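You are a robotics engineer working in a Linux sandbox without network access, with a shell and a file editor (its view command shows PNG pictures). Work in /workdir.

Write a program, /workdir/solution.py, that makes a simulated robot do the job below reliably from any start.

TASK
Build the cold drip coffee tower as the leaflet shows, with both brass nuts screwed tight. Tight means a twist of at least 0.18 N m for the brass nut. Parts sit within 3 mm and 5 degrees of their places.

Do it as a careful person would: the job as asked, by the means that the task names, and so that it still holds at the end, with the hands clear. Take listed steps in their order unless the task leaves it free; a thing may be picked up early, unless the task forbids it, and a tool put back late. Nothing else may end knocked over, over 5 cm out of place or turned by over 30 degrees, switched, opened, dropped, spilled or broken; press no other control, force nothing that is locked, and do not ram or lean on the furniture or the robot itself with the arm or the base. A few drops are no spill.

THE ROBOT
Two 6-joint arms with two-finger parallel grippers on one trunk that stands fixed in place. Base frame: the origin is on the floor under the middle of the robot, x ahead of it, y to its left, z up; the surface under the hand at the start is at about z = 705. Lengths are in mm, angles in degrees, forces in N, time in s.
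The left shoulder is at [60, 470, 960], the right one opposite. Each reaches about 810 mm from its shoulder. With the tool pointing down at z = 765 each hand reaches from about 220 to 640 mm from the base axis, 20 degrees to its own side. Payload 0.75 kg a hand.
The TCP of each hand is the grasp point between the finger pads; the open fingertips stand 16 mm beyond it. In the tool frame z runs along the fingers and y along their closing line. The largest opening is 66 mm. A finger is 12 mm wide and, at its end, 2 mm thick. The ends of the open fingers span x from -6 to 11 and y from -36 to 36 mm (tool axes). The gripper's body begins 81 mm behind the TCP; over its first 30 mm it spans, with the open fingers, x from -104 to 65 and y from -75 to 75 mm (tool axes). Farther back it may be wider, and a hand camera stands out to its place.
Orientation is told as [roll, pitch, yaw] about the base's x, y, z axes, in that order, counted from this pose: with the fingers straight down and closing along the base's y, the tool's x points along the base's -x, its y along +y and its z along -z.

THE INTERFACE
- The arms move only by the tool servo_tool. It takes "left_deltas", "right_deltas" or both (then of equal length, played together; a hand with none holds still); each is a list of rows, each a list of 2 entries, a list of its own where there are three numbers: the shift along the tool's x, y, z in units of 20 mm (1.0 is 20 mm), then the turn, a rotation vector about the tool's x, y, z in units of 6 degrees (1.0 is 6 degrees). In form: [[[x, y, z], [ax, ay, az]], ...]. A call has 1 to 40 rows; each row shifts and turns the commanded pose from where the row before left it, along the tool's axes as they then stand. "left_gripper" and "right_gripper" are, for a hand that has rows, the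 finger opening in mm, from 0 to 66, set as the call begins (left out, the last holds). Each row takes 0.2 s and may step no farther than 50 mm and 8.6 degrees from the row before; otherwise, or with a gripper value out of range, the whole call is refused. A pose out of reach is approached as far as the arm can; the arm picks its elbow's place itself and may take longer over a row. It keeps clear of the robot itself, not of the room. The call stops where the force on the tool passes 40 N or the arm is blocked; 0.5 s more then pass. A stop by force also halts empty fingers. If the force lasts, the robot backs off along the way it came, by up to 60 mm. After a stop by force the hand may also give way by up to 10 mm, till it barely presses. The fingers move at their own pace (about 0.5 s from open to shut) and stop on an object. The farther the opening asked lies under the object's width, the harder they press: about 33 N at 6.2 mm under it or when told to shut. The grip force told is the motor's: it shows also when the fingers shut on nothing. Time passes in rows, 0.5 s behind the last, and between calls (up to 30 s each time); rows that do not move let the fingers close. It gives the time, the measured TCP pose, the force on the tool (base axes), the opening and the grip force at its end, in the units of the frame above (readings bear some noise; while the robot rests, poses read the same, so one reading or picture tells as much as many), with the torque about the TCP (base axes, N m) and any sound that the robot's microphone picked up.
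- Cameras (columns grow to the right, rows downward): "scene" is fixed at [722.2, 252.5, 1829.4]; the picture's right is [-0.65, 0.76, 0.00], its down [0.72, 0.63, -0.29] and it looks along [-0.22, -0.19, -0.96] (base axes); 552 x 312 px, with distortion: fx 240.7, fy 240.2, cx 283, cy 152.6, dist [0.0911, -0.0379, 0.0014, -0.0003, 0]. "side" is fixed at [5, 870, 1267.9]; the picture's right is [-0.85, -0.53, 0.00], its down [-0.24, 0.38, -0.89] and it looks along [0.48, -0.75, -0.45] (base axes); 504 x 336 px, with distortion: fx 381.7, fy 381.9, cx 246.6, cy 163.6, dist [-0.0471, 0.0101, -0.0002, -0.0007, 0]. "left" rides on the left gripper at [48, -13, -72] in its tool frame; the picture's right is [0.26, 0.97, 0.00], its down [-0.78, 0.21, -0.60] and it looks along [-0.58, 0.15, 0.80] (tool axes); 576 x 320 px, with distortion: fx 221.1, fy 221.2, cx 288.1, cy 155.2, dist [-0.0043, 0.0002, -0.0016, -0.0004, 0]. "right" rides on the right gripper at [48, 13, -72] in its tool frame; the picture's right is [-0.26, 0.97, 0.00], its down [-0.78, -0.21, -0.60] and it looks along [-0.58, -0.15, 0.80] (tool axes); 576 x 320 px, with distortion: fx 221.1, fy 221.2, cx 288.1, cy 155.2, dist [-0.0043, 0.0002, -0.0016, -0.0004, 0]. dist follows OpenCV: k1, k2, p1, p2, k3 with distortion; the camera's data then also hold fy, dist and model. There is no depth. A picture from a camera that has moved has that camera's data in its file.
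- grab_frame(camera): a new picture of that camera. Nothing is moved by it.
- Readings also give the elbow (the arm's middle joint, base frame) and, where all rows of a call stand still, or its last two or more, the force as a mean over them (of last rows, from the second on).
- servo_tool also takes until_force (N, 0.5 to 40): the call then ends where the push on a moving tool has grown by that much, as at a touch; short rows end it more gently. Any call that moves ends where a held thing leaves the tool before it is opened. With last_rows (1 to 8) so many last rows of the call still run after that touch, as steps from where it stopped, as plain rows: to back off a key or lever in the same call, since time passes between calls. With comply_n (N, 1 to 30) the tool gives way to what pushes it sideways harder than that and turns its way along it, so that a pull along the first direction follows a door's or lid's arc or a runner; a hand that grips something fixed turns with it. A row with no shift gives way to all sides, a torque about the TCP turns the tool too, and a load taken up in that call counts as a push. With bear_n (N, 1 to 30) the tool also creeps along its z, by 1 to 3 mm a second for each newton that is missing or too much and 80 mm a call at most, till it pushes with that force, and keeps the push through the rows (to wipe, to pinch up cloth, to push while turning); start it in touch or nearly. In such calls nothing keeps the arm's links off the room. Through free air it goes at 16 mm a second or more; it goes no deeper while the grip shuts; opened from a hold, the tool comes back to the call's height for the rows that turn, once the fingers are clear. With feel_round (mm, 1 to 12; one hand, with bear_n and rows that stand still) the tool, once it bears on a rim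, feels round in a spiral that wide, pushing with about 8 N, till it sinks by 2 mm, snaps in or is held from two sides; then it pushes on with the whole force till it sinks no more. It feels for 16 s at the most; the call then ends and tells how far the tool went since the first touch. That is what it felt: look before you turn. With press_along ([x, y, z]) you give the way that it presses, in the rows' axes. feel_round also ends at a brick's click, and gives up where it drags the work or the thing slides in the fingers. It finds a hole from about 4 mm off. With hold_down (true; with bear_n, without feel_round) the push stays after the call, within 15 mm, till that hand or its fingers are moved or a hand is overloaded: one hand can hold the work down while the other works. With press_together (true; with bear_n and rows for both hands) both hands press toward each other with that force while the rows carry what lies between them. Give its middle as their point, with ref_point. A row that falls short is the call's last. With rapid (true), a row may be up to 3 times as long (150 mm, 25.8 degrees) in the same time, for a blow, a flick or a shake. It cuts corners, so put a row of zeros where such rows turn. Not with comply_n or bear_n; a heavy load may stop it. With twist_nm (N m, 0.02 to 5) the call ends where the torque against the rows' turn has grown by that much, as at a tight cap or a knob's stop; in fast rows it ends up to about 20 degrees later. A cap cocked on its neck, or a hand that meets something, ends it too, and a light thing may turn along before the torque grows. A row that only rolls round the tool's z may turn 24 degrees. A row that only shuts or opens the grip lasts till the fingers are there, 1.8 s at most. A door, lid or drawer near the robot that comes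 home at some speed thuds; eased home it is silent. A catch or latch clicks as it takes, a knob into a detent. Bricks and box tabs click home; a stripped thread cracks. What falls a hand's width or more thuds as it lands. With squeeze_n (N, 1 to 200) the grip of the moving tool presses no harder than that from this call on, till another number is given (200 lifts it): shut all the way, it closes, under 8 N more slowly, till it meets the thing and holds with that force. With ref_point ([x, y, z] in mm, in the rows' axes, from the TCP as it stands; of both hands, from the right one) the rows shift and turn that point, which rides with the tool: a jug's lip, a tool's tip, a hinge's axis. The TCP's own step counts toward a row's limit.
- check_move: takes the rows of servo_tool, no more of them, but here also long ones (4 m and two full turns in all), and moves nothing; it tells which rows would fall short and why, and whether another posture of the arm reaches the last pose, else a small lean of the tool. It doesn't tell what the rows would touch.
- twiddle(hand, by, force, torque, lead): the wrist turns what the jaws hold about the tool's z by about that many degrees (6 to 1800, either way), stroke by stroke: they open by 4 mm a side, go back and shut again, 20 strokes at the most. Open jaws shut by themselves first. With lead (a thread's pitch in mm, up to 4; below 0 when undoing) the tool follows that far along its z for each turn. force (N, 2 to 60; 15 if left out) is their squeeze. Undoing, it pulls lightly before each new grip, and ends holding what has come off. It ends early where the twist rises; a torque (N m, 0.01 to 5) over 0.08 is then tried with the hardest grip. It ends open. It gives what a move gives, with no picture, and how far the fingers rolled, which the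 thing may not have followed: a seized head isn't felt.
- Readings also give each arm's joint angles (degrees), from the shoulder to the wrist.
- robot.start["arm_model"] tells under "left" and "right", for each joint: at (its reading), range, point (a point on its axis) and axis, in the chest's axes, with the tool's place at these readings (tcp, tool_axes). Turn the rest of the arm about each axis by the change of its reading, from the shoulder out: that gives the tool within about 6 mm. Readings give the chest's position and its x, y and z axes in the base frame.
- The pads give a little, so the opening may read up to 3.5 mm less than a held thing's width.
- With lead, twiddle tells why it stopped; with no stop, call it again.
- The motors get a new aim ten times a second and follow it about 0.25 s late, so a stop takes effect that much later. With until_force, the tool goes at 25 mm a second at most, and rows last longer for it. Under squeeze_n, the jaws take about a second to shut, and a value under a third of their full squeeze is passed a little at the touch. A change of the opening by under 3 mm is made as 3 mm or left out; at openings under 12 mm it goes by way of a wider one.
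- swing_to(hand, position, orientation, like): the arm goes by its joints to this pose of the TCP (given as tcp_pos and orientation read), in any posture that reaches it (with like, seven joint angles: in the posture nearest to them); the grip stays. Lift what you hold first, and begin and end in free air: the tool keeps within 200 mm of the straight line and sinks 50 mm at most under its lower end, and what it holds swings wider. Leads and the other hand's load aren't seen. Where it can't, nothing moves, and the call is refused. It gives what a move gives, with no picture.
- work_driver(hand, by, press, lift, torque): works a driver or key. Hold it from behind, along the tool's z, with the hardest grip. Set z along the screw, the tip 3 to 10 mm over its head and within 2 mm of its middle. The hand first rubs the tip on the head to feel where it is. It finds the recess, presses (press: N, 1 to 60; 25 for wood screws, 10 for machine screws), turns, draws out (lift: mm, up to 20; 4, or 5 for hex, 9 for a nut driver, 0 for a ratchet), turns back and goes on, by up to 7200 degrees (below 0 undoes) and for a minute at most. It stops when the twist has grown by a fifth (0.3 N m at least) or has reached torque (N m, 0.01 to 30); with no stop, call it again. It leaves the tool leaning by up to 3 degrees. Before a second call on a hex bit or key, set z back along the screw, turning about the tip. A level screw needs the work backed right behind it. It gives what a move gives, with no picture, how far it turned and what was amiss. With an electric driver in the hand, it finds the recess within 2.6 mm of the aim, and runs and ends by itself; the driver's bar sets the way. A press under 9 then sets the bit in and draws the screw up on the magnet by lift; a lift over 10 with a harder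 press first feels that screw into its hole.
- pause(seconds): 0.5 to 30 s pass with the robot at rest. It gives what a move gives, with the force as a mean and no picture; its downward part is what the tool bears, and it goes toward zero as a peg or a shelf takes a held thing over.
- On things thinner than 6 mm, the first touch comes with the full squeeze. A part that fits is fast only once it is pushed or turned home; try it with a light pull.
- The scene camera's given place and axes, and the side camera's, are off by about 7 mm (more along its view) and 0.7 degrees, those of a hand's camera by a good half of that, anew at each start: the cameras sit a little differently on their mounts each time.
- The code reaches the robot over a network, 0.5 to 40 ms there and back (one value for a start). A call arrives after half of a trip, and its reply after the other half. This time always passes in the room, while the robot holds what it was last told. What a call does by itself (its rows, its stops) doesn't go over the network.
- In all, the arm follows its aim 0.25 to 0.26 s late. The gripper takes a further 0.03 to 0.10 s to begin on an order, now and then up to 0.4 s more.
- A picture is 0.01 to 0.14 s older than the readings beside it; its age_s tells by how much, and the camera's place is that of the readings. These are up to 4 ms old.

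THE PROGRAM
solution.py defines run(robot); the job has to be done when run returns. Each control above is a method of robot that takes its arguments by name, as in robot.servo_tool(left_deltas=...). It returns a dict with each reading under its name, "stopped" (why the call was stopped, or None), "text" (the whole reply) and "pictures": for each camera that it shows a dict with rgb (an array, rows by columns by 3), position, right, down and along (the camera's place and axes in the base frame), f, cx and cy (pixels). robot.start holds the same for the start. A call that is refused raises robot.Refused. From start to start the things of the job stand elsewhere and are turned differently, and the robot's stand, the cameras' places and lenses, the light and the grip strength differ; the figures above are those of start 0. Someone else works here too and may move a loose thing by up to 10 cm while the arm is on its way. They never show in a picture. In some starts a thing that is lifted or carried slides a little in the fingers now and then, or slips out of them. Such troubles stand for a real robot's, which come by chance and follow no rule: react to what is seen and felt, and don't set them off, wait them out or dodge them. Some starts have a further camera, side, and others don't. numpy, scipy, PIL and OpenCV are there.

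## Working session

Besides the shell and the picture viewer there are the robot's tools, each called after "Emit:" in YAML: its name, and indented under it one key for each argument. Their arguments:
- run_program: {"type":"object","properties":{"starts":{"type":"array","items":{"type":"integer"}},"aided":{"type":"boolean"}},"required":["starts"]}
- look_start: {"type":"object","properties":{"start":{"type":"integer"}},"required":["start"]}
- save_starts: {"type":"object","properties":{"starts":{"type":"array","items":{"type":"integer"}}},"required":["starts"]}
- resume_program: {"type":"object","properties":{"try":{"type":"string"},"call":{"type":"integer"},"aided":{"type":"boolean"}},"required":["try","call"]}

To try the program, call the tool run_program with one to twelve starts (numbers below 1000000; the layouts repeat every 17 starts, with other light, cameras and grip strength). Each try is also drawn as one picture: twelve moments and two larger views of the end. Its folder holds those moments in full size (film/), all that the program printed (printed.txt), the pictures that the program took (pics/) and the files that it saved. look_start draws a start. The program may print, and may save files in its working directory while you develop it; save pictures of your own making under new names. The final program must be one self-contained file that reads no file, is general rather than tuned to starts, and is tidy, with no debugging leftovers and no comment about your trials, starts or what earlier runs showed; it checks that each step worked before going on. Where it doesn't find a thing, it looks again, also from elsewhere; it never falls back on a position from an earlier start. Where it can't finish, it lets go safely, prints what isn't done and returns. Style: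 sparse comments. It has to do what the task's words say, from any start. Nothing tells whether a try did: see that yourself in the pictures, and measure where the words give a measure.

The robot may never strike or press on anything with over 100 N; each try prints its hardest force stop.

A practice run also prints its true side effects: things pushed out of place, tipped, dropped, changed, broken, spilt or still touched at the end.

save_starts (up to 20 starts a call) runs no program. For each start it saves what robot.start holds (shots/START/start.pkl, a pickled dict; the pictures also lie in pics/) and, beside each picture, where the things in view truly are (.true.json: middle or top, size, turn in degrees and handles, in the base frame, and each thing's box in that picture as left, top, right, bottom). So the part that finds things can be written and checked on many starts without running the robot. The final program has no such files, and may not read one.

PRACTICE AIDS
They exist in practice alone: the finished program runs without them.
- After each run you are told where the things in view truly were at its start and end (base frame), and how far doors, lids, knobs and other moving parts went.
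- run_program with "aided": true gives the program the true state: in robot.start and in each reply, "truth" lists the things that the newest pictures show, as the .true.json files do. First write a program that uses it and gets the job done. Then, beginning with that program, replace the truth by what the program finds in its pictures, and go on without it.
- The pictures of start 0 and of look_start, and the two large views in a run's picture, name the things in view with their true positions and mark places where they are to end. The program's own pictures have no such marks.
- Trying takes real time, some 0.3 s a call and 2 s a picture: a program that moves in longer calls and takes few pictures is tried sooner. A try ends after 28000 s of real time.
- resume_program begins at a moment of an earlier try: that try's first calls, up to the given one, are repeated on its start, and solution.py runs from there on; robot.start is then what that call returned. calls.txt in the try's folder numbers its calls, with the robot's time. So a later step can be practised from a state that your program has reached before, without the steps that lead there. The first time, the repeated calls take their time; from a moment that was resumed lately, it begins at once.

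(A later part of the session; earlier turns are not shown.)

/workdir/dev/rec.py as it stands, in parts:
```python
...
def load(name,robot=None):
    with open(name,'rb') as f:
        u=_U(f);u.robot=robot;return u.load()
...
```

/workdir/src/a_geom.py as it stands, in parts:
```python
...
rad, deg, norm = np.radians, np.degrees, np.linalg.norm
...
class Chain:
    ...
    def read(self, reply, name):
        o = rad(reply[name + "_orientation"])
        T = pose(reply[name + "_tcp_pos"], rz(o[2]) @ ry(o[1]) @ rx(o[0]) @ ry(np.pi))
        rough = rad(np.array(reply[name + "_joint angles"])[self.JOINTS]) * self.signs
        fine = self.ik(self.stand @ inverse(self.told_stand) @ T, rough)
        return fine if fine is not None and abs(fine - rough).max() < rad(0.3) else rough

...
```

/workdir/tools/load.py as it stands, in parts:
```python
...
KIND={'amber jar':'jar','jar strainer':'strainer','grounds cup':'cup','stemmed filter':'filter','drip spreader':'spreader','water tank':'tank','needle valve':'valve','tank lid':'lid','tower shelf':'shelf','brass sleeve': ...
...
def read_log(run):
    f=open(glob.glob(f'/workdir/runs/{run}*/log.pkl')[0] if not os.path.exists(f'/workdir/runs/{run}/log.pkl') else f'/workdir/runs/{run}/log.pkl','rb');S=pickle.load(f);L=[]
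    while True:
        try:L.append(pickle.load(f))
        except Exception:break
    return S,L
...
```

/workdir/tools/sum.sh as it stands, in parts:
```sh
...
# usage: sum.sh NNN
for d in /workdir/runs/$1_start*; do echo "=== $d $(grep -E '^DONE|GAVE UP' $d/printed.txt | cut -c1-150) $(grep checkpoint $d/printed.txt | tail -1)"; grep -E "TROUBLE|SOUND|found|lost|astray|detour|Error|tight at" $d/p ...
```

```bash
cd /workdir && cat src/g_cell.py src/d_fit.py
```

```text
# ---------------------------------------------------------------- the two arms in the room

class Cell:
    """The arms, what is known of the room, and moves that keep clear of it."""

    def __init__(self, robot):
        self.arms = []
        self.arms += [Arm(robot, name, self.arms) for name in ("left", "right")]
        self.things, self.fixtures, self.views = [], list(TRUNK), []
        self.lost, self.tried = [], []

    def other(self, arm):
        return self.arms[arm is self.arms[0]]

    def obstacles(self, *leave):
        held = [arm.held for arm in self.arms]
        return [b for b in self.things + self.fixtures if b not in leave and b not in held]

    def outfit(self, arm):
        """The balls of the hand and of what it holds."""
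        hand = hand_balls(arm.opening, arm.side)
        return hand if arm.held is None else np.vstack([hand, carried(arm.hold, arm.held.shape.balls())])

    def room(self, arm, postures, hand, bodies, both=True):
        """The least gap in each posture; to the other arm it counts 25 mm less."""
        balls = np.array([arm_balls(arm, q, hand) for q in postures])
        least = gaps(balls, bodies).min(1)
        if both:
            other = self.other(arm)
            theirs = arm_balls(other, other.q, self.outfit(other))[::2]
            for k, mine in enumerate(balls[:, ::2]):
                least[k] = min(least[k], apart(mine, theirs) - 25)
        return least

    def route(self, arm, start, goal, margin=18.0):
        """Postures that lead to the goal through free air."""
        hand, bodies = self.outfit(arm), self.obstacles()
        ends = self.room(arm, [start, goal], hand, bodies)
        lever = np.array([500, 500, 450, 200, 220, 110.0])

        def free(a, b):
            qs = np.linspace(a, b, int(norm((b - a) * lever) / 14) + 2)
            need = np.minimum.reduce([np.full(len(qs), margin)] +
                                     [gap - 1.5 + 0.08 * norm((qs - q) * lever, axis=1) for q, gap in zip((start, goal), ends)])
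            return (self.room(arm, qs, hand, bodies) >= need).all()

        if free(start, goal):
            return [goal]
        nodes = []
        for q, up, back in itertools.product((start, goal), (0, 40, 90, 160, 240), (0, 50, 120)):
            T = arm.fk(q)
            inward = unit((arm.shoulder - T[:3, 3]) * [1, 1, 0])
            nodes += [arm.ik(shifted(T, up * EZ + back * way)) for way in (inward, -T[:3, 2] * [1, 1, 0])[:1 + (back > 0)]]
        for share in DICE.uniform(0, 1, 50):
            nodes.append(start + (goal - start) * share + rad([0, -20, 5, 0, 0, 0]) + DICE.normal(size=6) * rad(14))
        nodes = [q for q in nodes if q is not None and arm.slack(q) > 0]
        nodes = np.array([start, goal] + [q for q, gap in zip(nodes, self.room(arm, nodes, hand, bodies)) if gap > margin])
        costs, known = norm((nodes[:, None] - nodes) * lever, axis=2) + 40, set()
        costs[0, 1] = costs[1, 0] = np.inf
        for _ in range(400):
            before = dijkstra(costs, indices=0, return_predecessors=True)[1]
            if before[1] < 0:
                break
            path = [1]
            while path[0]:
                path.insert(0, before[path[0]])
            for edge in zip(path, path[1:]):
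                if edge not in known and not free(*nodes[list(edge)]):
                    costs[edge] = costs[edge[::-1]] = np.inf
                    break
                known.add(edge)
            else:
                return list(nodes[path[1:]])
        raise Trouble(f"the {arm.name} arm finds no free way")

    def raised(self, arm, q):
        """The posture lifted till the hand and its load clear all that may stand on the table."""
        T, balls = arm.fk(q), self.outfit(arm)
        up = TABLE + 125 - (apply(T, balls[:, :3])[:, 2] - balls[:, 3]).min()
        high = arm.ik(shifted(T, up * EZ))
        usable = up > 15 and high is not None and arm.slack(high) > 0
        return high if usable and self.room(arm, [high], balls, self.obstacles())[0] > 18 else q

    def travel(self, arm, goal):
        if arm.astray():
            say("    astray")  # DEV
            arm.anchor()
        stops = [arm.q, goal]
        if norm((arm.fk(goal) - arm.T)[:2, 3]) > 110:
            stops[1:1] = [self.raised(arm, q) for q in stops]
        arm.follow([q for a, b in zip(stops, stops[1:]) if (a != b).any() for q in self.route(arm, a, b)] or [goal])

    def park(self, arm):
        goal = arm.ik(arm.hand_pose(*PARK))
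        if abs(goal - arm.q).max() > rad(5):
            self.travel(arm, goal)
            arm.anchor()

    def survey(self):
        """Looks over the table with both hands and calibrates the arms on those pictures."""
        for arm in self.arms:
            arm.anchor()
            if arm.T[2, 3] < 1000:
                arm.line(shifted(arm.T, (1010 - arm.T[2, 3]) * EZ), 25)
            arm.follow([arm.ik(arm.hand_pose(*PARK))])
        for arm in self.arms:
            for place in SURVEY:
                arm.follow([arm.ik(arm.hand_pose(*place))], rest=2)
                self.views.append(arm.look())
            arm.follow([arm.ik(arm.hand_pose(*PARK))])
        counts = calibrate(self.arms, self.views)
        for arm in self.arms:
            arm.anchor()
            arm.wood = wood_tone([view for view in self.views if view.chain is arm])
        return counts

    def overview(self):
        """New pictures of the whole table."""
        views = []
        for arm in self.arms:
            if arm.held is None:
                self.park(self.other(arm))
                arm.grip(OPEN, 1)
                for place in SURVEY:
                    views += self.look_from(arm, [arm.ik(shifted(arm.hand_pose(*place), up * EZ)) for up in (-20, 30, 80)])
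        return views

    def look_from(self, arm, postures):
        """A picture from the first of these postures that can be reached, if any."""
        for q in postures:
            if q is not None and arm.slack(q) > 0 and self.room(arm, [q], self.outfit(arm), self.obstacles())[0] > 25:
                try:
                    route = self.route(arm, arm.q, q)
                except Trouble:
                    continue
                arm.follow(route, rest=2)
                return [arm.look()]
        return []

    def look_at(self, point, distance=260, elevations=(58, 75, 42)):
        """Pictures of a place from four sides, taken by the nearer free hand."""
        arm = min((arm for arm in self.arms if arm.held is None), key=lambda arm: norm(arm.shoulder - point))
        if self.other(arm).held is None:
            self.park(self.other(arm))
        arm.grip(OPEN, 1)
        views, home = [], np.arctan2(*(arm.shoulder - point)[1::-1])
        for azimuth in home + rad([-90, 0, 90, 180]):
            aside = np.array(list(itertools.product(rad([0, -35, 35]), rad(elevations))))
            directions = [heading_to(azimuth + a, e) for a, e in aside]
            posts = [(abs(aside[k] - aside[0]).sum() + more / 200 + 0.3 * abs(q - arm.q).sum() + abs(q[3]) / 2, q)
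                     for more in (0, 70) for q, k, gap in viewpoints(self, arm, point, directions, distance + more)
                     if gap > 30]
            views += self.look_from(arm, [q for _, q in sorted(posts, key=lambda p: p[0])[:3]])
        for view in views:
            view.hidden = hand_solids(self.other(arm))
        return views

    def seek(self, kinds, views):
        """Finds things of these kinds on the table and looks closer at those in doubt."""
        found = find(kinds, views, self.things)
        say("  seek", [(b.kind, b.middle.round(), round(deg(b.tilt)), round(b.merit, 2)) for b in found if len(kinds) < 5 or b.merit < 1.5])  # DEV
        self.things += found
        doubtful = [b for b in found if b.merit <= SURE]
        for body in doubtful:
            views += self.look_at(body.middle)
        self.things = [b for b in self.things if b not in doubtful]
        self.things += [b for b in find([b.kind for b in doubtful], views, self.things) if b.merit > LIKELY]
        say("  again", [(b.kind, b.middle.round(), round(deg(b.tilt)), round(b.merit, 2)) for b in self.things if b not in found])  # DEV

    def take_stock(self, kinds):
        """Finds all the things and what else stands in the way."""
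        for attempt in range(3):
            missing = list((collections.Counter(kinds) - collections.Counter(b.kind for b in self.things)).elements())
            if set(missing) <= {"board"} and attempt:
                break
            if attempt == 2:
                raise Trouble("not found: " + ", ".join(missing))
            self.views += self.overview() if attempt else []
            self.seek(missing, self.views)
        self.fixtures.append(Body("clutter", np.eye(4), Clutter(self.views, self.things)))
        for body in self.things:
            if body.kind in SOCKETS and body.tilt < rad(8):
                self.fixtures.append(Body("socket", body.T, SOCKETS[body.kind]))
        self.views = [next(view for view in self.views if view.chain is arm) for arm in self.arms]

    def find_again(self, part, floors=()):
        """Looks for a part near where it was last, on the table or at these heights, then over the whole table."""
        others, last = [b for b in self.things if b is not part], part.middle

        def best(views, plans):
            found = [b for plan, floor in plans for b in find([part.kind], views, others, plan, floor, np.inf)]
            say("  found", [(b.kind, b.middle.round(), round(deg(b.tilt)), round(b.merit, 2)) for b in found])  # DEV
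            return max(found, key=lambda b: b.merit, default=None)

        views = self.look_at(np.r_[last[:2], np.mean([TABLE, *floors]) + 30])
        for plan, enough in ((patch(last, 170 + part.shape.radius), LIKELY), (PLAN, 1.0)):
            if plan is PLAN:
                views += self.overview()
            guess = best(views, [(plan, TABLE)] + [(patch(last, 130), floor) for floor in floors]) if views else None
            if guess is not None:
                part.T = guess.T
                views += self.look_at(guess.middle, 165 + part.shape.radius, (45, 58, 32))
                heights = [floor for floor in (TABLE, *floors) if abs(floor - guess.floor) < 40]
                guess = best(views, [(patch(guess.middle, 50 + part.shape.radius), floor) for floor in heights])
            keep(views, [guess] * (guess is not None), others)  # DEV
            if guess is not None and guess.merit > enough:
                part.T = guess.T
                if part.kind in ("sleeve", "shelf") and part.T[2, 2] < 0:
                    part.T = part.T @ pose(2 * part.shape.middle, rx(np.pi))
                return
        part.T = shifted(part.T, last - part.middle)
        raise Trouble(f"the {part.kind} is nowhere to be seen")


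# ---------------------------------------------------------------- fitting shapes to picture edges

SWAY = rad([0.15, 0.15, 0.15, 0.2, 0.2, 0.4])
DICE = np.random.default_rng(0)


def freedom(bodies, shift, turn, axes=np.eye(3), pivot=None):
    """How bodies may be off together (mm and degrees, one sigma), as twists about each one's origin."""
    pivot = bodies[0].middle if pivot is None else pivot
    turns, used = axes * rad(turn), np.r_[shift, turn] > 0
    return {b: np.block([[axes * shift, np.cross(turns.T, b.T[:3, 3] - pivot).T], [np.zeros((3, 3)), turns]])[:, used]
            for b in bodies}


def outline(body, view, T, blockers, gap=3.0):
    """The body's visible edge points: places, pixels, normals and how they move per millimetre."""
    points, steps = body.shape.edges(apply(inverse(body.T), T[:3, 3]))
    points, steps = apply(body.T, points), steps @ body.T[:3, :3].T
    uv, depth = view.project(points, T)
    along = view.project(points + steps * 0.1, T)[0] - uv
    keep = view.sees(uv) & (depth > 15)
    keep &= np.diff(np.cumsum(keep * np.minimum(10 * norm(along, axis=1), gap)) // gap, prepend=0) > 0
    for other in blockers:
        keep[keep] = ~other.blocks(points[keep], T[:3, 3])
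    uv, normal = uv[keep], unit(along[keep])[:, ::-1] * [1, -1]
    slope = np.c_[normal * view.K[[0, 1], [0, 1]], -((uv - view.K[:2, 2]) * normal).sum(1)] / depth[keep, None]
    return points[keep], uv, normal, slope @ T[:3, :3].T


def crossings(view, uv, normal, reach):
    """The strongest picture edges along each normal: offsets in pixels and strengths from 0 to 1."""
    offsets = np.arange(-reach - 1.5, reach + 1.6, 0.5)
    across = normal[:, ::-1] * [1, -1]
    at = uv[:, None, None] + offsets[:, None] * normal[:, None, None] + \
        np.array([-1.5, 0, 1.5])[:, None, None] * across[:, None, None]
    strip = cv2.remap(view.smooth, at.reshape(len(uv), -1, 2).astype(np.float32), None, cv2.INTER_CUBIC,
                      borderMode=cv2.BORDER_REPLICATE).reshape(len(uv), 3, -1, 3)
    change = strip[:, :, 3:] - strip[:, :, :-3]
    g = norm(change.mean(1), axis=2) / 1.5
    askew = norm(change[:, 0] - change[:, 2], axis=2) / 3
    a, b, c = g[:, :-2], g[:, 1:-1], g[:, 2:]
    place = offsets[2:-3] + 0.25 + 0.25 * (a - c) / np.minimum(a - 2 * b + c, -1e-6)
    strength = b * b / (b * b + view.grain ** 2 + 3 * askew[:, 1:-1] ** 2)
    strength *= (b > a) & (b >= c) & view.sees(at[:, 1, 2:-3])
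    top = np.argsort(-strength, axis=1)[:, :2 + int(reach // 3)]
    return np.take_along_axis(place, top, 1), np.take_along_axis(strength, top, 1)


def snap(d, places, strengths, width):
    pull = strengths * np.exp(-0.5 * ((places - d[..., None]) / width) ** 2)
    return pull.max(-1), places[np.arange(len(places)), pull.argmax(-1)]


def settle(J, places, strengths, x0, starts, widths):
    """Moves each start to the nearest good agreement of edges and prior; gives the best and its covariance."""
    x, eye = starts, np.eye(J.shape[1])
    for width in widths:
        pull, target = snap(x @ J.T, places, strengths, width)
        weighted = (pull ** 2 / (pull + 0.15) / (1.5 * width) ** 2)[:, None, :] * J.T
        H = weighted @ J + eye
        x = np.linalg.solve(H, weighted @ target[:, :, None] - x0[:, None])[:, :, 0]
    best = np.argmax(snap(x @ J.T, places, strengths, widths[-1])[0].sum(1) - 0.7 * ((x + x0) ** 2).sum(1))
    return x[best], np.linalg.inv(H[best])


def promising(J, places, strengths, x0, reach, keep=14):
    """Draws poses from the prior and keeps those that lie on most edges."""
    steps = np.arange(-reach - 2, reach + 3, dtype=np.float32)
    table = snap(np.tile(steps[:, None], len(J)), places, strengths, 2.0)[0]
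    table[[0, -1]] = table.mean()
    x = DICE.normal(size=(2400, J.shape[1])) * DICE.uniform(0.3, 1.3, (2400, 1))
    x[0] = 0
    for spread in (0.2, 0):
        index = np.clip(x @ J.T + reach + 2.5, 0, len(steps) - 1).astype(int)
        merit = table[index, np.arange(len(J))].sum(1) - 0.7 * ((x + x0) ** 2).sum(1)
        x = x[np.argsort(-merit)[:60]]
        if spread:
            x = np.vstack([x] + [x + DICE.normal(size=x.shape) * spread for _ in range(15)])
    return x[:keep]


def fit(freedoms, views, others=(), reach=10, fixed=(), gap=3.0):
    """Fits bodies to the views within their freedoms; all but the fixed views may sway a little.

    Each body gets its score (the share of its edges found), the number of edge points seen and its covariance.
    Gives the score of all together.
    """
    ends = np.cumsum([0] + [next(iter(f.values())).shape[1] for f in freedoms] + [6 * (v not in fixed) for v in views])
    n, x, modes = ends[len(freedoms)], np.zeros(ends[-1]), {}
    for k, group in enumerate(freedoms):
        for body, twists in group.items():
            modes.setdefault(body, np.zeros((6, len(x))))[:, ends[k]:ends[k + 1]] = twists
            body.score, body.seen, body.spread = 0.0, 0, np.eye(6) * 1e4
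    sways = [np.zeros((6, len(x))) for _ in views]
    for k, (view, sway) in enumerate(zip(views, sways), len(freedoms)):
        if view not in fixed:
            sway[:, ends[k]:ends[k + 1]] = view.joint_map() * SWAY
    origins, blockers = {b: b.T for b in modes}, list(modes) + [b for b in others if b not in modes]
    for stage, span in enumerate((reach, 4, 3)):
        found, cameras = [], [nudged(view.T, sway @ x) for view, sway in zip(views, sways)]
        for (i, body), (view, sway, T) in itertools.product(enumerate(modes), zip(views, sways, cameras)):
            points, uv, normal, slope = outline(body, view, T, blockers + view.hidden, gap * (1.5 if span > 4 else 1))
            if len(uv) > 3:
                J = np.c_[slope, np.cross(points - body.T[:3, 3], slope)] @ modes[body] \
                    - np.c_[slope, np.cross(points - T[:3, 3], slope)] @ sway
                found.append((J, *crossings(view, uv, normal, span), np.full(len(uv), i)))
        if not found:
            return 0.0
        J, places, strengths, owner = map(np.concatenate, zip(*found))
        if span > 4:
            few = slice(None, None, len(J) // 500 + 1)
            part = J[few, :n], places[few], strengths[few], x[:n]
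            x[:n] += settle(*part, promising(*part, span), (2.5, 2, 1.5, 1.2))[0]
        else:
            step, cover = settle(J, places, strengths, x, np.zeros((1, len(x))),
                                 (1.6, 1.3, 1, 0.8) if stage < 2 else (0.9, 0.7, 0.6))
            x += step
            pull = snap(J @ step, places, strengths, 0.9)[0]
            for i, (body, twists) in enumerate(modes.items()):
                body.seen = int((owner == i).sum())
                body.score = pull[owner == i].sum() / (body.seen + 5)
                body.spread = twists @ cover @ twists.T
        for body, twists in modes.items():
            body.T = nudged(origins[body], twists @ x)
    for view, sway in zip(views, sways):
        view.fitted = nudged(view.T, sway @ x)
    return pull.sum() / (len(pull) + 5)
```

```bash
cd /workdir && cat > tools/tr.py <<'EOF'
exec(open('/workdir/tools/load.py').read())
def moves(run,kinds=None,lo=0,hi=1e9,tol=2.5):
    S,L=read_log(run);last={}
    for n,(name,k,r) in enumerate(L,1):
        if isinstance(r,str):continue
        for t in r.get('truth',[]):
            if t['name'] not in KIND: continue
            kd=KIND[t['name']]
            if kinds and kd not in kinds: continue
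            c=np.array(t['centre']);P=last.setdefault(kd,[])
            near=[p for p in P if norm(p[0]-c)<tol and abs(p[1]-t['tilt'])<3]
            if not near:
                if kd not in('sleeve','nut','shelf','board'): P.clear()
                P.append((c,t['tilt']))
                if lo<=n<=hi: print(n,name,kd,c,'tilt',t['tilt'],'yaw',t['yaw'])
if __name__=='__main__':
    a=sys.argv;moves(a[1],a[2].split(',') if a[2]!='-' else None,int(a[3]),int(a[4]))
EOF
for s in 22:285:330 28:220:275 32:240:290; do IFS=: read a b c <<EOF
$s
EOF
echo == $a; python tools/tr.py 031_start$a cup,filter $b $c; done
```

```text
== 22
285 servo_tool cup [346. -21. 846.] tilt 1 yaw 133.0
288 servo_tool cup [346. -21. 836.] tilt 0 yaw 133.0
298 servo_tool cup [447. 311. 776.] tilt 13 yaw 148.0
302 servo_tool cup [385. 301. 741.] tilt 90 yaw 101.0
== 28
222 servo_tool cup [339.  10. 845.] tilt 0 yaw 51.0
225 servo_tool cup [339.  10. 836.] tilt 0 yaw 51.0
235 servo_tool cup [283. 329. 774.] tilt 14 yaw -23.0
239 servo_tool cup [285. 317. 748.] tilt 8 yaw -24.0
239 servo_tool filter [298. 286. 747.] tilt 0 yaw -60.0
265 servo_tool cup [266. 300. 748.] tilt 6 yaw 14.0
266 servo_tool cup [272. 297. 750.] tilt 5 yaw 19.0
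268 servo_tool cup [267. 301. 746.] tilt 14 yaw 10.0
269 servo_tool cup [143. 283. 377.] tilt 45 yaw 3.0
270 swing_to cup [-264.  348.   40.] tilt 19 yaw -54.0
271 servo_tool cup [-338.  364.   27.] tilt 90 yaw -104.0
== 32
240 servo_tool cup [351. -19. 844.] tilt 1 yaw -149.0
243 servo_tool cup [351. -20. 836.] tilt 0 yaw -149.0
253 servo_tool cup [282. 244. 781.] tilt 7 yaw 99.0
257 servo_tool cup [281. 293. 741.] tilt 90 yaw 3.0
257 servo_tool filter [295. 192. 738.] tilt 0 yaw 45.0
285 servo_tool filter [292. 189. 783.] tilt 0 yaw 45.0
286 servo_tool filter [351. -21. 924.] tilt 0 yaw 134.0
```

```bash
cd /workdir && for s in 22 28 32; do echo "=== $s"; awk '/checkpoint 4 /{p=1} p{print; if(n++>24)exit}' runs/031_start$s/printed.txt | grep -v sink | sed 's/np.float64//g; s/array//g' | cut -c1-220 ; done
```

```text
=== 22
== checkpoint 4 call 296 t 576 cpu 79
 296   filter plan 11.91 left [495.19 325.33 747.54] 0.0 [-2.61 -0.7  61.09] 35.0
 300     refit filter [-3.54  0.4   0.28] 0.21 126
!! TROUBLE call 300 t 584: the filter is not where it was @ install > lay > fetch > pick
 313   found [('filter', ([495., 325., 747.]), 0, (1.67))]
 322   found [('filter', ([495., 326., 747.]), 0, (1.87))]
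 322     placed [ 149.94  344.73 -109.93] [0. 0. 0.]
 322   filter plan 11.91 left [495.21 325.53 746.57] 0.0 [-1.35  2.34 61.09] 35.0
 326     refit filter [ 0.22 -1.03 -1.17] 0.77 122
 330     at grasp [-0.65  0.58 -0.6 ] 0.0
 331     opening 6.7
 337     measured 0.57 0.64 257 [0.15 0.08 0.17]
 341     measured 0.61 0.73 248 [0.14 0.08 0.16]
 341     off gate [-0.49 -0.27  6.82] [-0.57 -0.76 -0.  ]
 344     measured 0.58 0.77 185 [0.14 0.08 0.15]
 344     off gate [-0.86  0.69 -6.68] [-0.28 -0.47  0.  ]
 344     off seat [-0.83  0.71 37.79] [-0.28 -0.47  0.  ]
 347     measured 0.56 0.73 31 [1.08 0.53 0.51]
 347     off seat [ 0.02 -0.48  0.21] [ 0.22 -0.77  0.  ]
 351     measured 0.53 0.75 120 [0.22 0.18 0.21]
 351     placed [-0.7  -1.49 -2.09] [-0.22  1.   -0.  ]
== checkpoint 5 call 353 t 684 cpu 91
 353   spreader plan 14.27 left [286.77 340.86 722.07] 0.0 [-0.41  1.52 25.35] 28.0
 357     refit spreader [ 0.22 -0.27 -1.5 ] 0.71 145
=== 28
== checkpoint 4 call 233 t 459 cpu 64
 233   filter plan 12.07 left [302.95 287.09 748.43] 0.0 [-0.7   2.61 61.09] 35.0
 237     refit filter [ 2.76 -0.52  0.74] 0.35 136
!! TROUBLE call 237 t 468: the filter is not where it was @ install > lay > fetch > pick
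 250   found [('filter', ([306., 285., 747.]), 0, (1.19))]
 259   found [('filter', ([306., 285., 747.]), 0, (1.34))]
 259     placed [ -40.    276.33 -109.48] [0. 0. 0.]
 259   filter plan 12.07 left [305.82 284.92 747.02] 0.0 [ 0.7   2.61 61.09] 35.0
 263     refit filter [-0.15 -0.27 -0.1 ] 0.43 133
 265     at grasp [-0.39  0.47 -0.17] 0.0
 266     opening 13.3
!! TROUBLE call 266 t 532: the fingers missed the filter @ install > lay > fetch > pick
  SOUND 270 ['heard: thud']
 279   found [('filter', ([308., 283., 747.]), 0, (1.7))]
 288   found [('filter', ([308., 284., 747.]), 0, (1.88))]
 288     placed [ -37.38  275.04 -109.22] [0. 0. 0.]
 288   filter plan 12.07 left [308.44 283.62 747.28] 0.0 [-1.91 -1.91 61.09] 35.0
 292     refit filter [ 0.52  0.48 -1.11] 0.82 130
 294     at grasp [-0.21 -0.27 -0.18] 0.0
 295     opening 7.0
 301     measured 0.6 0.64 264 [0.14 0.07 0.12]
 306     measured 0.61 0.7 261 [0.14 0.07 0.13]
 306     off gate [-0.24 -0.24  6.09] [-0.41 -0.93 -0.  ]
=== 32
== checkpoint 4 call 251 t 475 cpu 63
 251   filter plan 11.93 left [265.51 212.87 742.59] 14.89 [-2.34 -1.35 61.09] 35.0
 255     refit filter [ 0.8  -1.24 -0.12] 0.18 150
!! TROUBLE call 255 t 484: the filter is not where it was @ install > lay > fetch > pick
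 268   found [('filter', ([292., 193., 738.]), 0, (1.67))]
 277   found [('filter', ([291., 193., 737.]), 0, (1.91))]
 277     placed [ -56.93  211.54 -119.58] [0. 0. 0.]
 277   filter plan 11.93 left [291.46 192.58 736.92] 0.0 [ 0.    2.7  61.09] 35.0
 281     refit filter [ 0.41 -1.24 -0.56] 0.78 150
 283     at grasp [0.44 0.63 0.17] 0.0
 284     opening 6.6
 290     measured 0.59 0.73 264 [0.14 0.07 0.15]
 295     measured 0.61 0.68 260 [0.13 0.08 0.15]
 295     off gate [ 0.39 -0.07  8.1 ] [ 0.24  0.11 -0.  ]
 298     measured 0.57 0.73 197 [0.14 0.08 0.15]
 298     off gate [ 0.07 -0.38 -8.47] [ 0.16 -0.18 -0.  ]
 298     off seat [ 0.27 -0.21 36.14] [ 0.16 -0.18 -0.  ]
 301     measured 0.58 0.73 36 [1.05 0.5  0.34]
 301     off seat [ 0.4  -0.45  0.87] [ 0.17 -0.55 -0.  ]
 305     measured 0.56 0.76 121 [0.22 0.18 0.19]
 305     placed [-0.28 -0.95 -2.26] [ 0.    1.08 -0.  ]
== checkpoint 5 call 307 t 572 cpu 75
 307   spreader plan 14.01 left [282.14 471.56 721.4 ] 0.0 [-0.   -1.58 25.35] 28.0
```

```bash
cd /workdir && for s in 19 24 26 31; do echo "=== $s"; grep -E "stroke|twist|tight at|TROUBLE|resight|checkpoint (9|10|11) " runs/031_start$s/printed.txt | awk '/checkpoint 9 /{p=1} p{print} /checkpoint 11 /{exit}' | sed 's/np.float64//g; s/array//g; s/the commanded pose is now the measured one//; s/  */ /g' | awk '/twist/{if($4>0.06) printf "%s:%s/%s/%s ", $3,$4,$5,$6" "$7" "$8; next} {print ""; printf "%s  ", substr($0,1,150)}' ; echo; done
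```

```text
=== 19

== checkpoint 9 call 416 t 768 cpu 83  
 460 stroke 0 7.23 [ 3.79 -1.23 23.06]  
 470 stroke 1 6.12 [-1.29 -0.83 -3.77]  
 476 stroke 2 5.52 [-0.05 -1.12 1.16]  
 482 stroke 3 4.53 [0.71 0.29 1.12]  
 488 stroke 4 3.55 [-1.43 1.07 0.71]  
 503 stroke 5 2.44 [ 0.32 -1.87 4.08]  
 522 stroke 6 1.34 [-0.15 -0.29 -0.91]  
 543 stroke 7 0.04 [ 1.6 -0.94 2.8 ]  60.0:0.19/28.2/[-0.1 0. ] 70.0:0.28/28.2/[-0.1 0.11]  80.0:0.28/28.3/[-0.61 -0.08]  90.0:0.09/27.8/[-1.95 0.22]  
!! TROUBLE call 554 t 984: the left arm was stopped: stopped in row 3 (left hand): the held thing left the tool; @ install > screw > tighten > roll >   
 567 resight 0.66 [15.27 -1.41 -0.45] -7.74 [(0.58), (0.47), (0.62), (0.65), (0.69), (0.34), (0.63), (0.45), (0.58), (0.67), (0.62)]  
 572 stroke 0 0.05 [-2.71 0.12 23.71]  20.0:0.26/28.2/[0.38 1.53]  30.0:0.2/28.2/[0.78 1.52]  40.0:0.24/28.2/[1.16 1.22]  50.0:0.17/28.5/[1.45 1.02]  
 583 stroke 1 -0.12 [1.76 0.44 1.97]  20.0:0.29/28.0/[-0.22 -1.11]  30.0:0.16/28.2/[-0. -0.61]  40.0:0.26/28.0/[-0.02 -0.71]  50.0:0.3/28.3/[-1.1 -2.12]  
 593 stroke 2 -0.13 [-0.66 -2.52 0.19]  20.0:0.23/28.2/[0.79 0.5 ] 30.0:0.2/28.2/[1.19 1. ] 40.0:0.24/28.2/[1.49 0.79]  50.0:0.24/28.5/[1.97 0.89]  
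 604 tight at 0.61 [0.26 0.3 0.24]  
== checkpoint 10 call 604 t 1059 cpu 91  
 643 stroke 0 7.8 [ 0.73 -0.78 26.59]  
 650 stroke 1 6.82 [0.57 1.32 3.11]  
 656 stroke 2 5.84 [-0.59 1.59 2.77]  
 662 stroke 3 4.81 [0.08 1.53 1.57]  
 668 stroke 4 4.31 [-0.6 0.48 1.44]  
 683 stroke 5 3.81 [ 0.15 -0.03 1.84]  
 698 stroke 6 2.84 [-0.57 -0.77 1.98]  
 713 stroke 7 1.7 [0.01 0.51 2.47]  100.0:0.22/28.2/[-0.3 -0.19]  110.0:0.09/28.2/[-0.8 0.69]  120.0:0.29/28.2/[-0.62 0.18]  130.0:0.29/28.3/[-1.05 -1. ] 
 727 stroke 8 1.96 [ 0.59 -0.65 0.44]  20.0:0.11/28.2/[-1.04 -0.41]  30.0:0.14/28.0/[-1.45 -0.42]  40.0:0.25/28.3/[ 0.66 -1.15] 50.0:0.18/27.8/[ 2.69 -2.71] 
 737 stroke 9 0.77 [ 1.49 -2.75 -0.39]  20.0:0.19/28.2/[ 0.4 -0.02] 30.0:0.2/28.0/[-0.1 -0.09]  40.0:0.24/28.3/[ 1.91 -0.62] 50.0:0.17/27.7/[ 3.52 -2.3 
 749 tight at 1.35 [0. 0. 0. 0.29 0.25 0.24]  
== checkpoint 11 call 749 t 1276 cpu 96  
=== 24

== checkpoint 9 call 524 t 976 cpu 125  
 562 stroke 0 7.03 [ 0.86 -1.3 29.5 ]  
 572 stroke 1 6.53 [ 0.01 -0.26 0.85]  
 578 stroke 2 5.61 [0.22 0.21 1.71]  
 584 stroke 3 4.92 [-0.04 -0.66 2.08]  
 590 stroke 4 3.92 [-0.26 0.25 0.65]  
 605 stroke 5 2.65 [-1.02 0.31 1.24]  270.0:0.07/28.1/[-0. 0.3]  
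 620 stroke 6 1.89 [-0.56 0.28 2.22]  
 641 stroke 7 0.83 [0.27 0.06 2.56]  60.0:0.21/28.1/[-0.3 0.3]  70.0:0.31/28.1/[-0.4 0.4]  80.0:0.32/28.1/[-0.91 0.4 ] 90.0:0.2/27.8/[-1.92 0.89]  
 653 stroke 8 -0.27 [-2.31 -2.57 2.3 ]  20.0:0.24/27.8/[0.31 0.2 ] 30.0:0.16/27.8/[ 0.41 -0.5 40.0:0.34/28.1/[-0.9 -2.1]  
 666 tight at 0.73 [0. 0. 0. 0.32 0.34]  
== checkpoint 10 call 666 t 1187 cpu 129  
 698 stroke 0 6.33 [ 1.14 0.53 23.75]  
 708 stroke 1 5.9 [ 0.71 -0.08 -0.92]  
 714 stroke 2 5.29 [0.27 0.53 0.12]  
 720 stroke 3 4.48 [0.79 0.77 0.43]  
 726 stroke 4 3.87 [-0.14 0.81 0.21]  
 741 stroke 5 2.86 [-0.14 0.15 0.63]  
 756 stroke 6 1.92 [0.32 0.52 2.45]  60.0:0.07/27.8/[-0.39 -0.91]  
 777 stroke 7 1.03 [-1.1 0.07 1.1 ]  60.0:0.11/28.1/[ 0. -0.01] 70.0:0.15/28.1/[0. 0.01]  80.0:0.31/28.1/[-0.1 0.01]  90.0:0.13/28.1/[-0.3 0.31]  
 790 stroke 8 0.57 [-1.09 -0.18 1.59]  20.0:0.28/28.1/[0.99 0.1 ] 30.0:0.17/28.1/[-0. -0.01]  40.0:0.35/28.1/[ 1.49 -0.1 
 800 tight at 0.84 [0. 0. 0. 0.31 0.35]  
== checkpoint 11 call 800 t 1389 cpu 134  
=== 26

== checkpoint 9 call 408 t 760 cpu 81  
 442 stroke 0 7.06 [-2.46 -0.96 21.51]  
 451 stroke 1 6.86 [ 0.63 -0.49 -0.68]  
 457 stroke 2 5.82 [ 0.6 -0.08 -0.12]  
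 463 stroke 3 5.07 [ 0.77 -0.77 0.66]  
 469 stroke 4 4.36 [-1.16 0.6 1.44]  
 484 stroke 5 3.45 [-0.51 -0.24 3.29]  
 499 stroke 6 1.7 [-2.88 -0.79 3.33]  
 521 stroke 7 1.1 [ 0.36 -0.1 1.27]  60.0:0.07/27.9/[-0.1 0.1]  80.0:0.31/27.9/[0.1 0.6]  90.0:0.31/28.2/[ 0.7 -0.1] 100.0:0.13/27.7/[-1.2 0.8]  
!! TROUBLE call 532 t 949: the left arm was stopped: stopped in row 3 (left hand): the held thing left the tool; @ install > screw > tighten > roll >   
 545 resight 0.64 [14.17 1.83 -1.37] -7.47 [(0.63), (0.28), (0.5), (0.61), (0.56), (0.33), (0.5), (0.56), (0.57), (0.66), (0.65)]  
 550 stroke 0 -0.46 [-3.92 -2.14 29.23]  20.0:0.28/28.2/[-2.14 -4.76]  
 559 stroke 1 0.06 [-2.22 0.36 -0.43]  20.0:0.32/28.2/[-0.28 -2.5 ] 30.0:0.26/27.7/[-2.74 -4.77]  
 568 stroke 2 -0.03 [1.46 1.76 3.08]  20.0:0.32/28.2/[ 0.11 -1.81] 30.0:0.22/27.7/[-1.46 -4.18]  
 577 tight at -0.32 [0.28 0.32 0.32]  
== checkpoint 10 call 577 t 1017 cpu 90  
 608 stroke 0 8.46 [ 1.61 0.46 25.95]  
 615 stroke 1 7.04 [-0.76 1.29 4.35]  
 622 stroke 2 6.06 [0.78 0.18 3.86]  
 628 stroke 3 5.36 [-0.57 0.83 3.44]  
 634 stroke 4 4.94 [-1.41 0.42 1.86]  
 649 stroke 5 4.44 [-0.28 0.69 1.63]  
 664 stroke 6 3.38 [-1.4 0.67 1.56]  
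 679 stroke 7 2.84 [-1.25 -0.35 0.44]  90.0:0.28/27.9/[-0.1 -0. ] 100.0:0.32/28.2/[ 0.2 -1.2] 110.0:0.08/27.7/[-0.29 -3.7 ] 140.0:0.49/25.5/[-5.59 3.06]  
 693 tight at 0.79 [0. 0. 0. 0.49]  
== checkpoint 11 call 693 t 1198 cpu 94  
=== 31

== checkpoint 9 call 431 t 815 cpu 113  
 467 stroke 0 8.34 [-1.9 -0.62 22.44]  
 477 stroke 1 6.96 [ 0.08 -1.2 0.53]  
 483 stroke 2 6.32 [ 0.72 -0.09 2.1 ]  
 489 stroke 3 5.08 [1.22 0.28 2.99]  
 495 stroke 4 4.27 [ 0.23 -0.02 0.81]  
 510 stroke 5 3.38 [ 0.09 -1.51 0.11]  
 525 stroke 6 1.99 [ 0.94 -0.2 1.62]  
 546 stroke 7 1.06 [ 1.04 -0.6 2.49]  60.0:0.15/28.0/[-0.1 -0.4]  70.0:0.26/28.3/[-0.4 -0.6]  80.0:0.1/28.0/[-0.7 -0.8]  90.0:0.24/28.3/[-0.7 -0.8]  
 558 stroke 8 0.94 [ 1.36 -0.06 2.3 ]  20.0:0.21/27.6/[ 2.69 -0.3 30.0:0.07/26.2/[ 4.69 -1.01] 50.0:0.14/23.4/[ 1.69 -3.21] 
 567 stroke 9 1.21 [ 6.6 -1.93 1.83]  20.0:0.12/28.0/[1.8 0.7]  30.0:0.09/27.3/[1.79 0.49]  
!! TROUBLE call 575 t 1026: the right arm was stopped: stopped in row 3 (right hand): the held thing left the tool; @ install > screw > tighten > roll  
 588 resight 0.61 [-2.39 3.45 -0.04] 4.82 [(0.56), (0.5), (0.46), (0.54), (0.67), (0.37), (0.57), (0.34), (0.28), (0.62), (0.71)]  
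 591 stroke 0 0.71 [-1.08 -0.57 24.51]  20.0:0.09/28.0/[2. 0.3]  40.0:0.09/25.5/[ 1.2 -1.11] 
!! TROUBLE call 598 t 1060: the right arm was stopped: stopped in row 3 (right hand): the held thing left the tool; @ install > screw > tighten > roll  
 611 resight 0.6 [-1.89 2.43 -0.57] 4.31 [(0.55), (0.0), (0.5), (0.51), (0.68), (0.32), (0.57), (0.32), (0.23), (0.62), (0.73)]  
 614 stroke 0 0.82 [-2.12 0.59 23.09]  20.0:0.15/28.0/[1.8 0.2]  50.0:0.24/22.4/[ 2.59 -2.81] 
 624 stroke 1 1.62 [ 6.43 -2.73 1.7 ]  20.0:0.14/28.0/[2.09 0.4 ] 30.0:0.09/26.6/[ 3.79 -0.51] 
!! TROUBLE call 631 t 1108: the right arm was stopped: stopped in row 3 (right hand): the held thing left the tool; @ install > screw > tighten > roll  
 644 resight 0.6 [ 2.18 2.78 -0.46] 2.28 [(0.61), (0.0), (0.5), (0.52), (0.61), (0.34), (0.46), (0.25), (0.32), (0.63), (0.66)]  
 647 stroke 0 0.84 [-1.66 -1.87 25.66]  20.0:0.13/28.0/[ 2.99 -0.01] 50.0:0.27/23.1/[ 3.99 -3.62] 
 657 stroke 1 1.22 [ 2.37 -1.89 2.65]  20.0:0.18/27.6/[ 1.9 -0. 
!! TROUBLE call 664 t 1153: the right arm was stopped: stopped in row 3 (right hand): the held thing left the tool; @ install > screw > tighten > roll  
 677 resight 0.58 [-2.41 2.82 -0.52] 3.84 [(0.58), (0.37), (0.53), (0.49), (0.69), (0.32), (0.51), (0.0), (0.0), (0.59), (0.69)]  
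 680 stroke 0 1.03 [ 2.06 -0.54 24.84]  20.0:0.21/27.6/[ 2.49 -0.71] 
!! TROUBLE call 688 t 1190: the right arm was stopped: stopped in row 3 (right hand): the held thing left the tool; @ install > screw > tighten > roll  
 701 resight 0.6 [-1.41 2.87 -0.98] 2.64 [(0.57), (0.34), (0.54), (0.53), (0.66), (0.35), (0.49), (0.0), (0.0), (0.63), (0.7)]  
 704 stroke 0 0.74 [-0.08 0.81 22.62]  20.0:0.13/28.3/[-0.6 -0.1]  30.0:0.21/28.3/[-0. -0.]  40.0:0.11/28.0/[-1.2 0.2]  50.0:0.27/28.0/[ 1.3 -0.4] 
 716 stroke 1 -0.08 [ 1.37 -1.06 1.3 ]  20.0:0.22/27.6/[2.9 0.2]  
!! TROUBLE call 722 t 1237: the right arm was stopped: stopped in row 3 (right hand): the held thing left the tool; @ install > screw > tighten > roll  
 735 resight 0.62 [ 0.23 3.66 -0.11] 2.44 [(0.57), (0.28), (0.52), (0.52), (0.67), (0.42), (0.55), (0.0), (0.21), (0.64), (0.77)]  
 740 stroke 0 -0.28 [-4.33 -0.53 25.55]  20.0:0.19/28.3/[0.04 1.03]  30.0:0.16/28.3/[0.67 1.96]  40.0:0.24/28.3/[0.24 1.03]  50.0:0.23/28.0/[0.44 1.13]  
 752 stroke 1 -0.31 [0.76 0.31 1.1 ]  20.0:0.11/28.3/[-0.8 -2.44]  30.0:0.23/27.6/[-2.34 -3.54]  
 760 stroke 2 -0.07 [-2.67 -1.75 0.19]  20.0:0.26/28.3/[0.45 1.3 ] 30.0:0.14/28.3/[0.98 2.14]  40.0:0.25/28.3/[2.11 2.65]  50.0:0.2/28.0/[2.8 2.54]  
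 773 stroke 3 0.73 [2.04 0.74 0.68]  20.0:0.24/28.3/[0.78 1.94]  50.0:0.13/28.0/[0.71 0.08]  60.0:0.35/28.3/[ 0.68 -0.43] 
 784 tight at 1.06 [0.24 0.23 0.26 0.35]  
== checkpoint 10 call 784 t 1324 cpu 147  
 816 stroke 0 7.96 [-0.31 -0.14 26.13]  
 824 stroke 1 7.39 [0.07 0.15 0.98]  
 830 stroke 2 6.37 [-0.47 0.15 1.5 ]  
 836 stroke 3 5.21 [ 0.13 -0.08 2.06]  
 842 stroke 4 4.63 [-0.65 0.5 2.27]  
 857 stroke 5 3.65 [-0.92 0.44 2.11]  
 872 stroke 6 2.57 [-0.08 0.57 1.97]  240.0:0.08/28.3/[0.2 0.5]  
 887 stroke 7 1.53 [-0.67 0.87 1.79]  140.0:0.25/28.0/[-0.2 0.3]  150.0:0.19/28.3/[-0.3 0.4]  160.0:0.2/28.0/[0.1 0.91]  170.0:0.28/28.0/[-1.1 0. ] 
 903 stroke 8 0.87 [0.51 0.81 1.54]  20.0:0.07/28.0/[ 2.39 -0.3 40.0:0.07/25.9/[ 3.59 -3.52] 60.0:0.07/22.0/[ 1.4 -5.52] 
!! TROUBLE call 910 t 1527: the right arm was stopped: stopped in row 3 (right hand): the held thing left the tool; @ install > screw > tighten > roll  
 923 resight 0.61 [ 3.78 1.42 -0.95] 1.24 [(0.64), (0.54), (0.52), (0.47), (0.65), (0.34), (0.52), (0.0), (0.0), (0.6), (0.78), (0.71)]  
 926 stroke 0 0.45 [ 1.89 -2.76 26.67]  20.0:0.15/28.3/[-0.09 0.21]  30.0:0.21/28.0/[0.81 0.11]  40.0:0.23/28.3/[ 2.2 -0.89] 50.0:0.19/27.6/[ 3.9 -2.6] 
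 937 stroke 1 0.86 [ 2.51 -1.43 0.04]  20.0:0.16/28.3/[-0.3 -0.4]  30.0:0.18/28.0/[ 1.4 -1.09] 60.0:0.13/25.9/[ 2.59 -4.62] 
 949 stroke 2 0.66 [ 2.74 -0.96 -0.11]  20.0:0.19/28.3/[-0.49 0.1 ] 30.0:0.18/28.0/[0.6 0.01]  40.0:0.2/28.3/[ 0.2 -0.9] 50.0:0.16/28.0/[ 2.3 -2.5] 
 962 stroke 3 0.57 [ 3.04 -1.36 0.36]  20.0:0.2/28.3/[-0.49 0.01]  30.0:0.11/28.0/[0.41 0.31]  40.0:0.26/28.3/[ 0.11 -0.7 50.0:0.09/27.6/[ 2.1 -2.61] 
 973 stroke 4 0.92 [ 2.95 -1.47 -0.49]  20.0:0.24/28.3/[-0.1 -0.3]  30.0:0.13/28.0/[ 1. -0.6] 40.0:0.24/28.3/[ 0.41 -0.69] 50.0:0.13/27.6/[ 2.4 -2.4] 
 984 stroke 5 0.83 [ 2.66 -0.82 -0.98]  20.0:0.24/28.3/[-0.39 0.31]  30.0:0.09/28.0/[-0.49 0.71]  50.0:0.11/28.3/[-0.8 0.9]  60.0:0.24/28.0/[-0.1 0.8]  70.0:0.16/28.3/[-0.2 1. ] 80.0:0.25/28.3/[-0.1 0.7]  
 998 tight at 0.92 [0.23 0.13 0.2 0.26 0.24 0.25]  
== checkpoint 11 call 998 t 1642 cpu 159  
```

```bash
cd /workdir; ls runs/031_start19 | grep -v kept | head -40
```

```text
calls.txt
ck_1.pkl
ck_10.pkl
ck_11.pkl
ck_12.pkl
ck_13.pkl
ck_14.pkl
ck_2.pkl
ck_3.pkl
ck_4.pkl
ck_5.pkl
ck_6.pkl
ck_7.pkl
ck_8.pkl
ck_9.pkl
ck_near.pkl
ck_stock.pkl
ck_trouble386.pkl
ck_trouble554.pkl
film
film.png
log.pkl
pics
printed.txt
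solution.py
```

```bash
cd /workdir && cat > /tmp/a.py <<'EOF'
exec(open('/workdir/tools/load.py').read())
S,L=read_log('031_start19')
n,k,r=L[553]
print(r['text'])
for t in r['truth']:
    if t['name'] in('brass nut','drip tower base'): print(t)
print([k for k in r])
EOF
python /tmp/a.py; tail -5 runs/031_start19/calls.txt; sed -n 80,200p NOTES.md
```

```text
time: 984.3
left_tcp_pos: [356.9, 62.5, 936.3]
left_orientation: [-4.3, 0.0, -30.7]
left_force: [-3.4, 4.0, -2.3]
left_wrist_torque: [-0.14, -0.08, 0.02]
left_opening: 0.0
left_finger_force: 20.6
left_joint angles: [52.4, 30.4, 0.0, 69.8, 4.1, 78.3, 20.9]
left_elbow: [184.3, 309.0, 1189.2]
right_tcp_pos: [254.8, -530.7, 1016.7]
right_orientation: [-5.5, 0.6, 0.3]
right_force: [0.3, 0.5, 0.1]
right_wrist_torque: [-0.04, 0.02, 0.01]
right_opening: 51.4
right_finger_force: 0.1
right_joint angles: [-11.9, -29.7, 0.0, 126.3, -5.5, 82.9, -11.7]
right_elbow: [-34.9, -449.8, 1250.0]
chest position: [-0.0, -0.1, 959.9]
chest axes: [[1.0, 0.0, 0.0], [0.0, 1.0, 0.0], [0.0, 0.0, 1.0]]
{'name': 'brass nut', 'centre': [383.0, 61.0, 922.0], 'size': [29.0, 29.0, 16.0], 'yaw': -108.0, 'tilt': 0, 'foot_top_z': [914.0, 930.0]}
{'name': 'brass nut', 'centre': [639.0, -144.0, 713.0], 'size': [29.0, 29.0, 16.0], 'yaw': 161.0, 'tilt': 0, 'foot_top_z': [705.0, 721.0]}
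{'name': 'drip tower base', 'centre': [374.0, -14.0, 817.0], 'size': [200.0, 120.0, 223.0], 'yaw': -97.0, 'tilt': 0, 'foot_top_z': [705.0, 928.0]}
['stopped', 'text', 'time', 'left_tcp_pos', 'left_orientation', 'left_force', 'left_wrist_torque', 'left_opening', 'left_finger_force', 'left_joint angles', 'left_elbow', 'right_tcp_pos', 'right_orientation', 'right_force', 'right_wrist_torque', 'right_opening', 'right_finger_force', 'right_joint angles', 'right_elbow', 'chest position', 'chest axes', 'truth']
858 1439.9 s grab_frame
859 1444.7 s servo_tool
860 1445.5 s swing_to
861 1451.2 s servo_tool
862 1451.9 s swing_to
```

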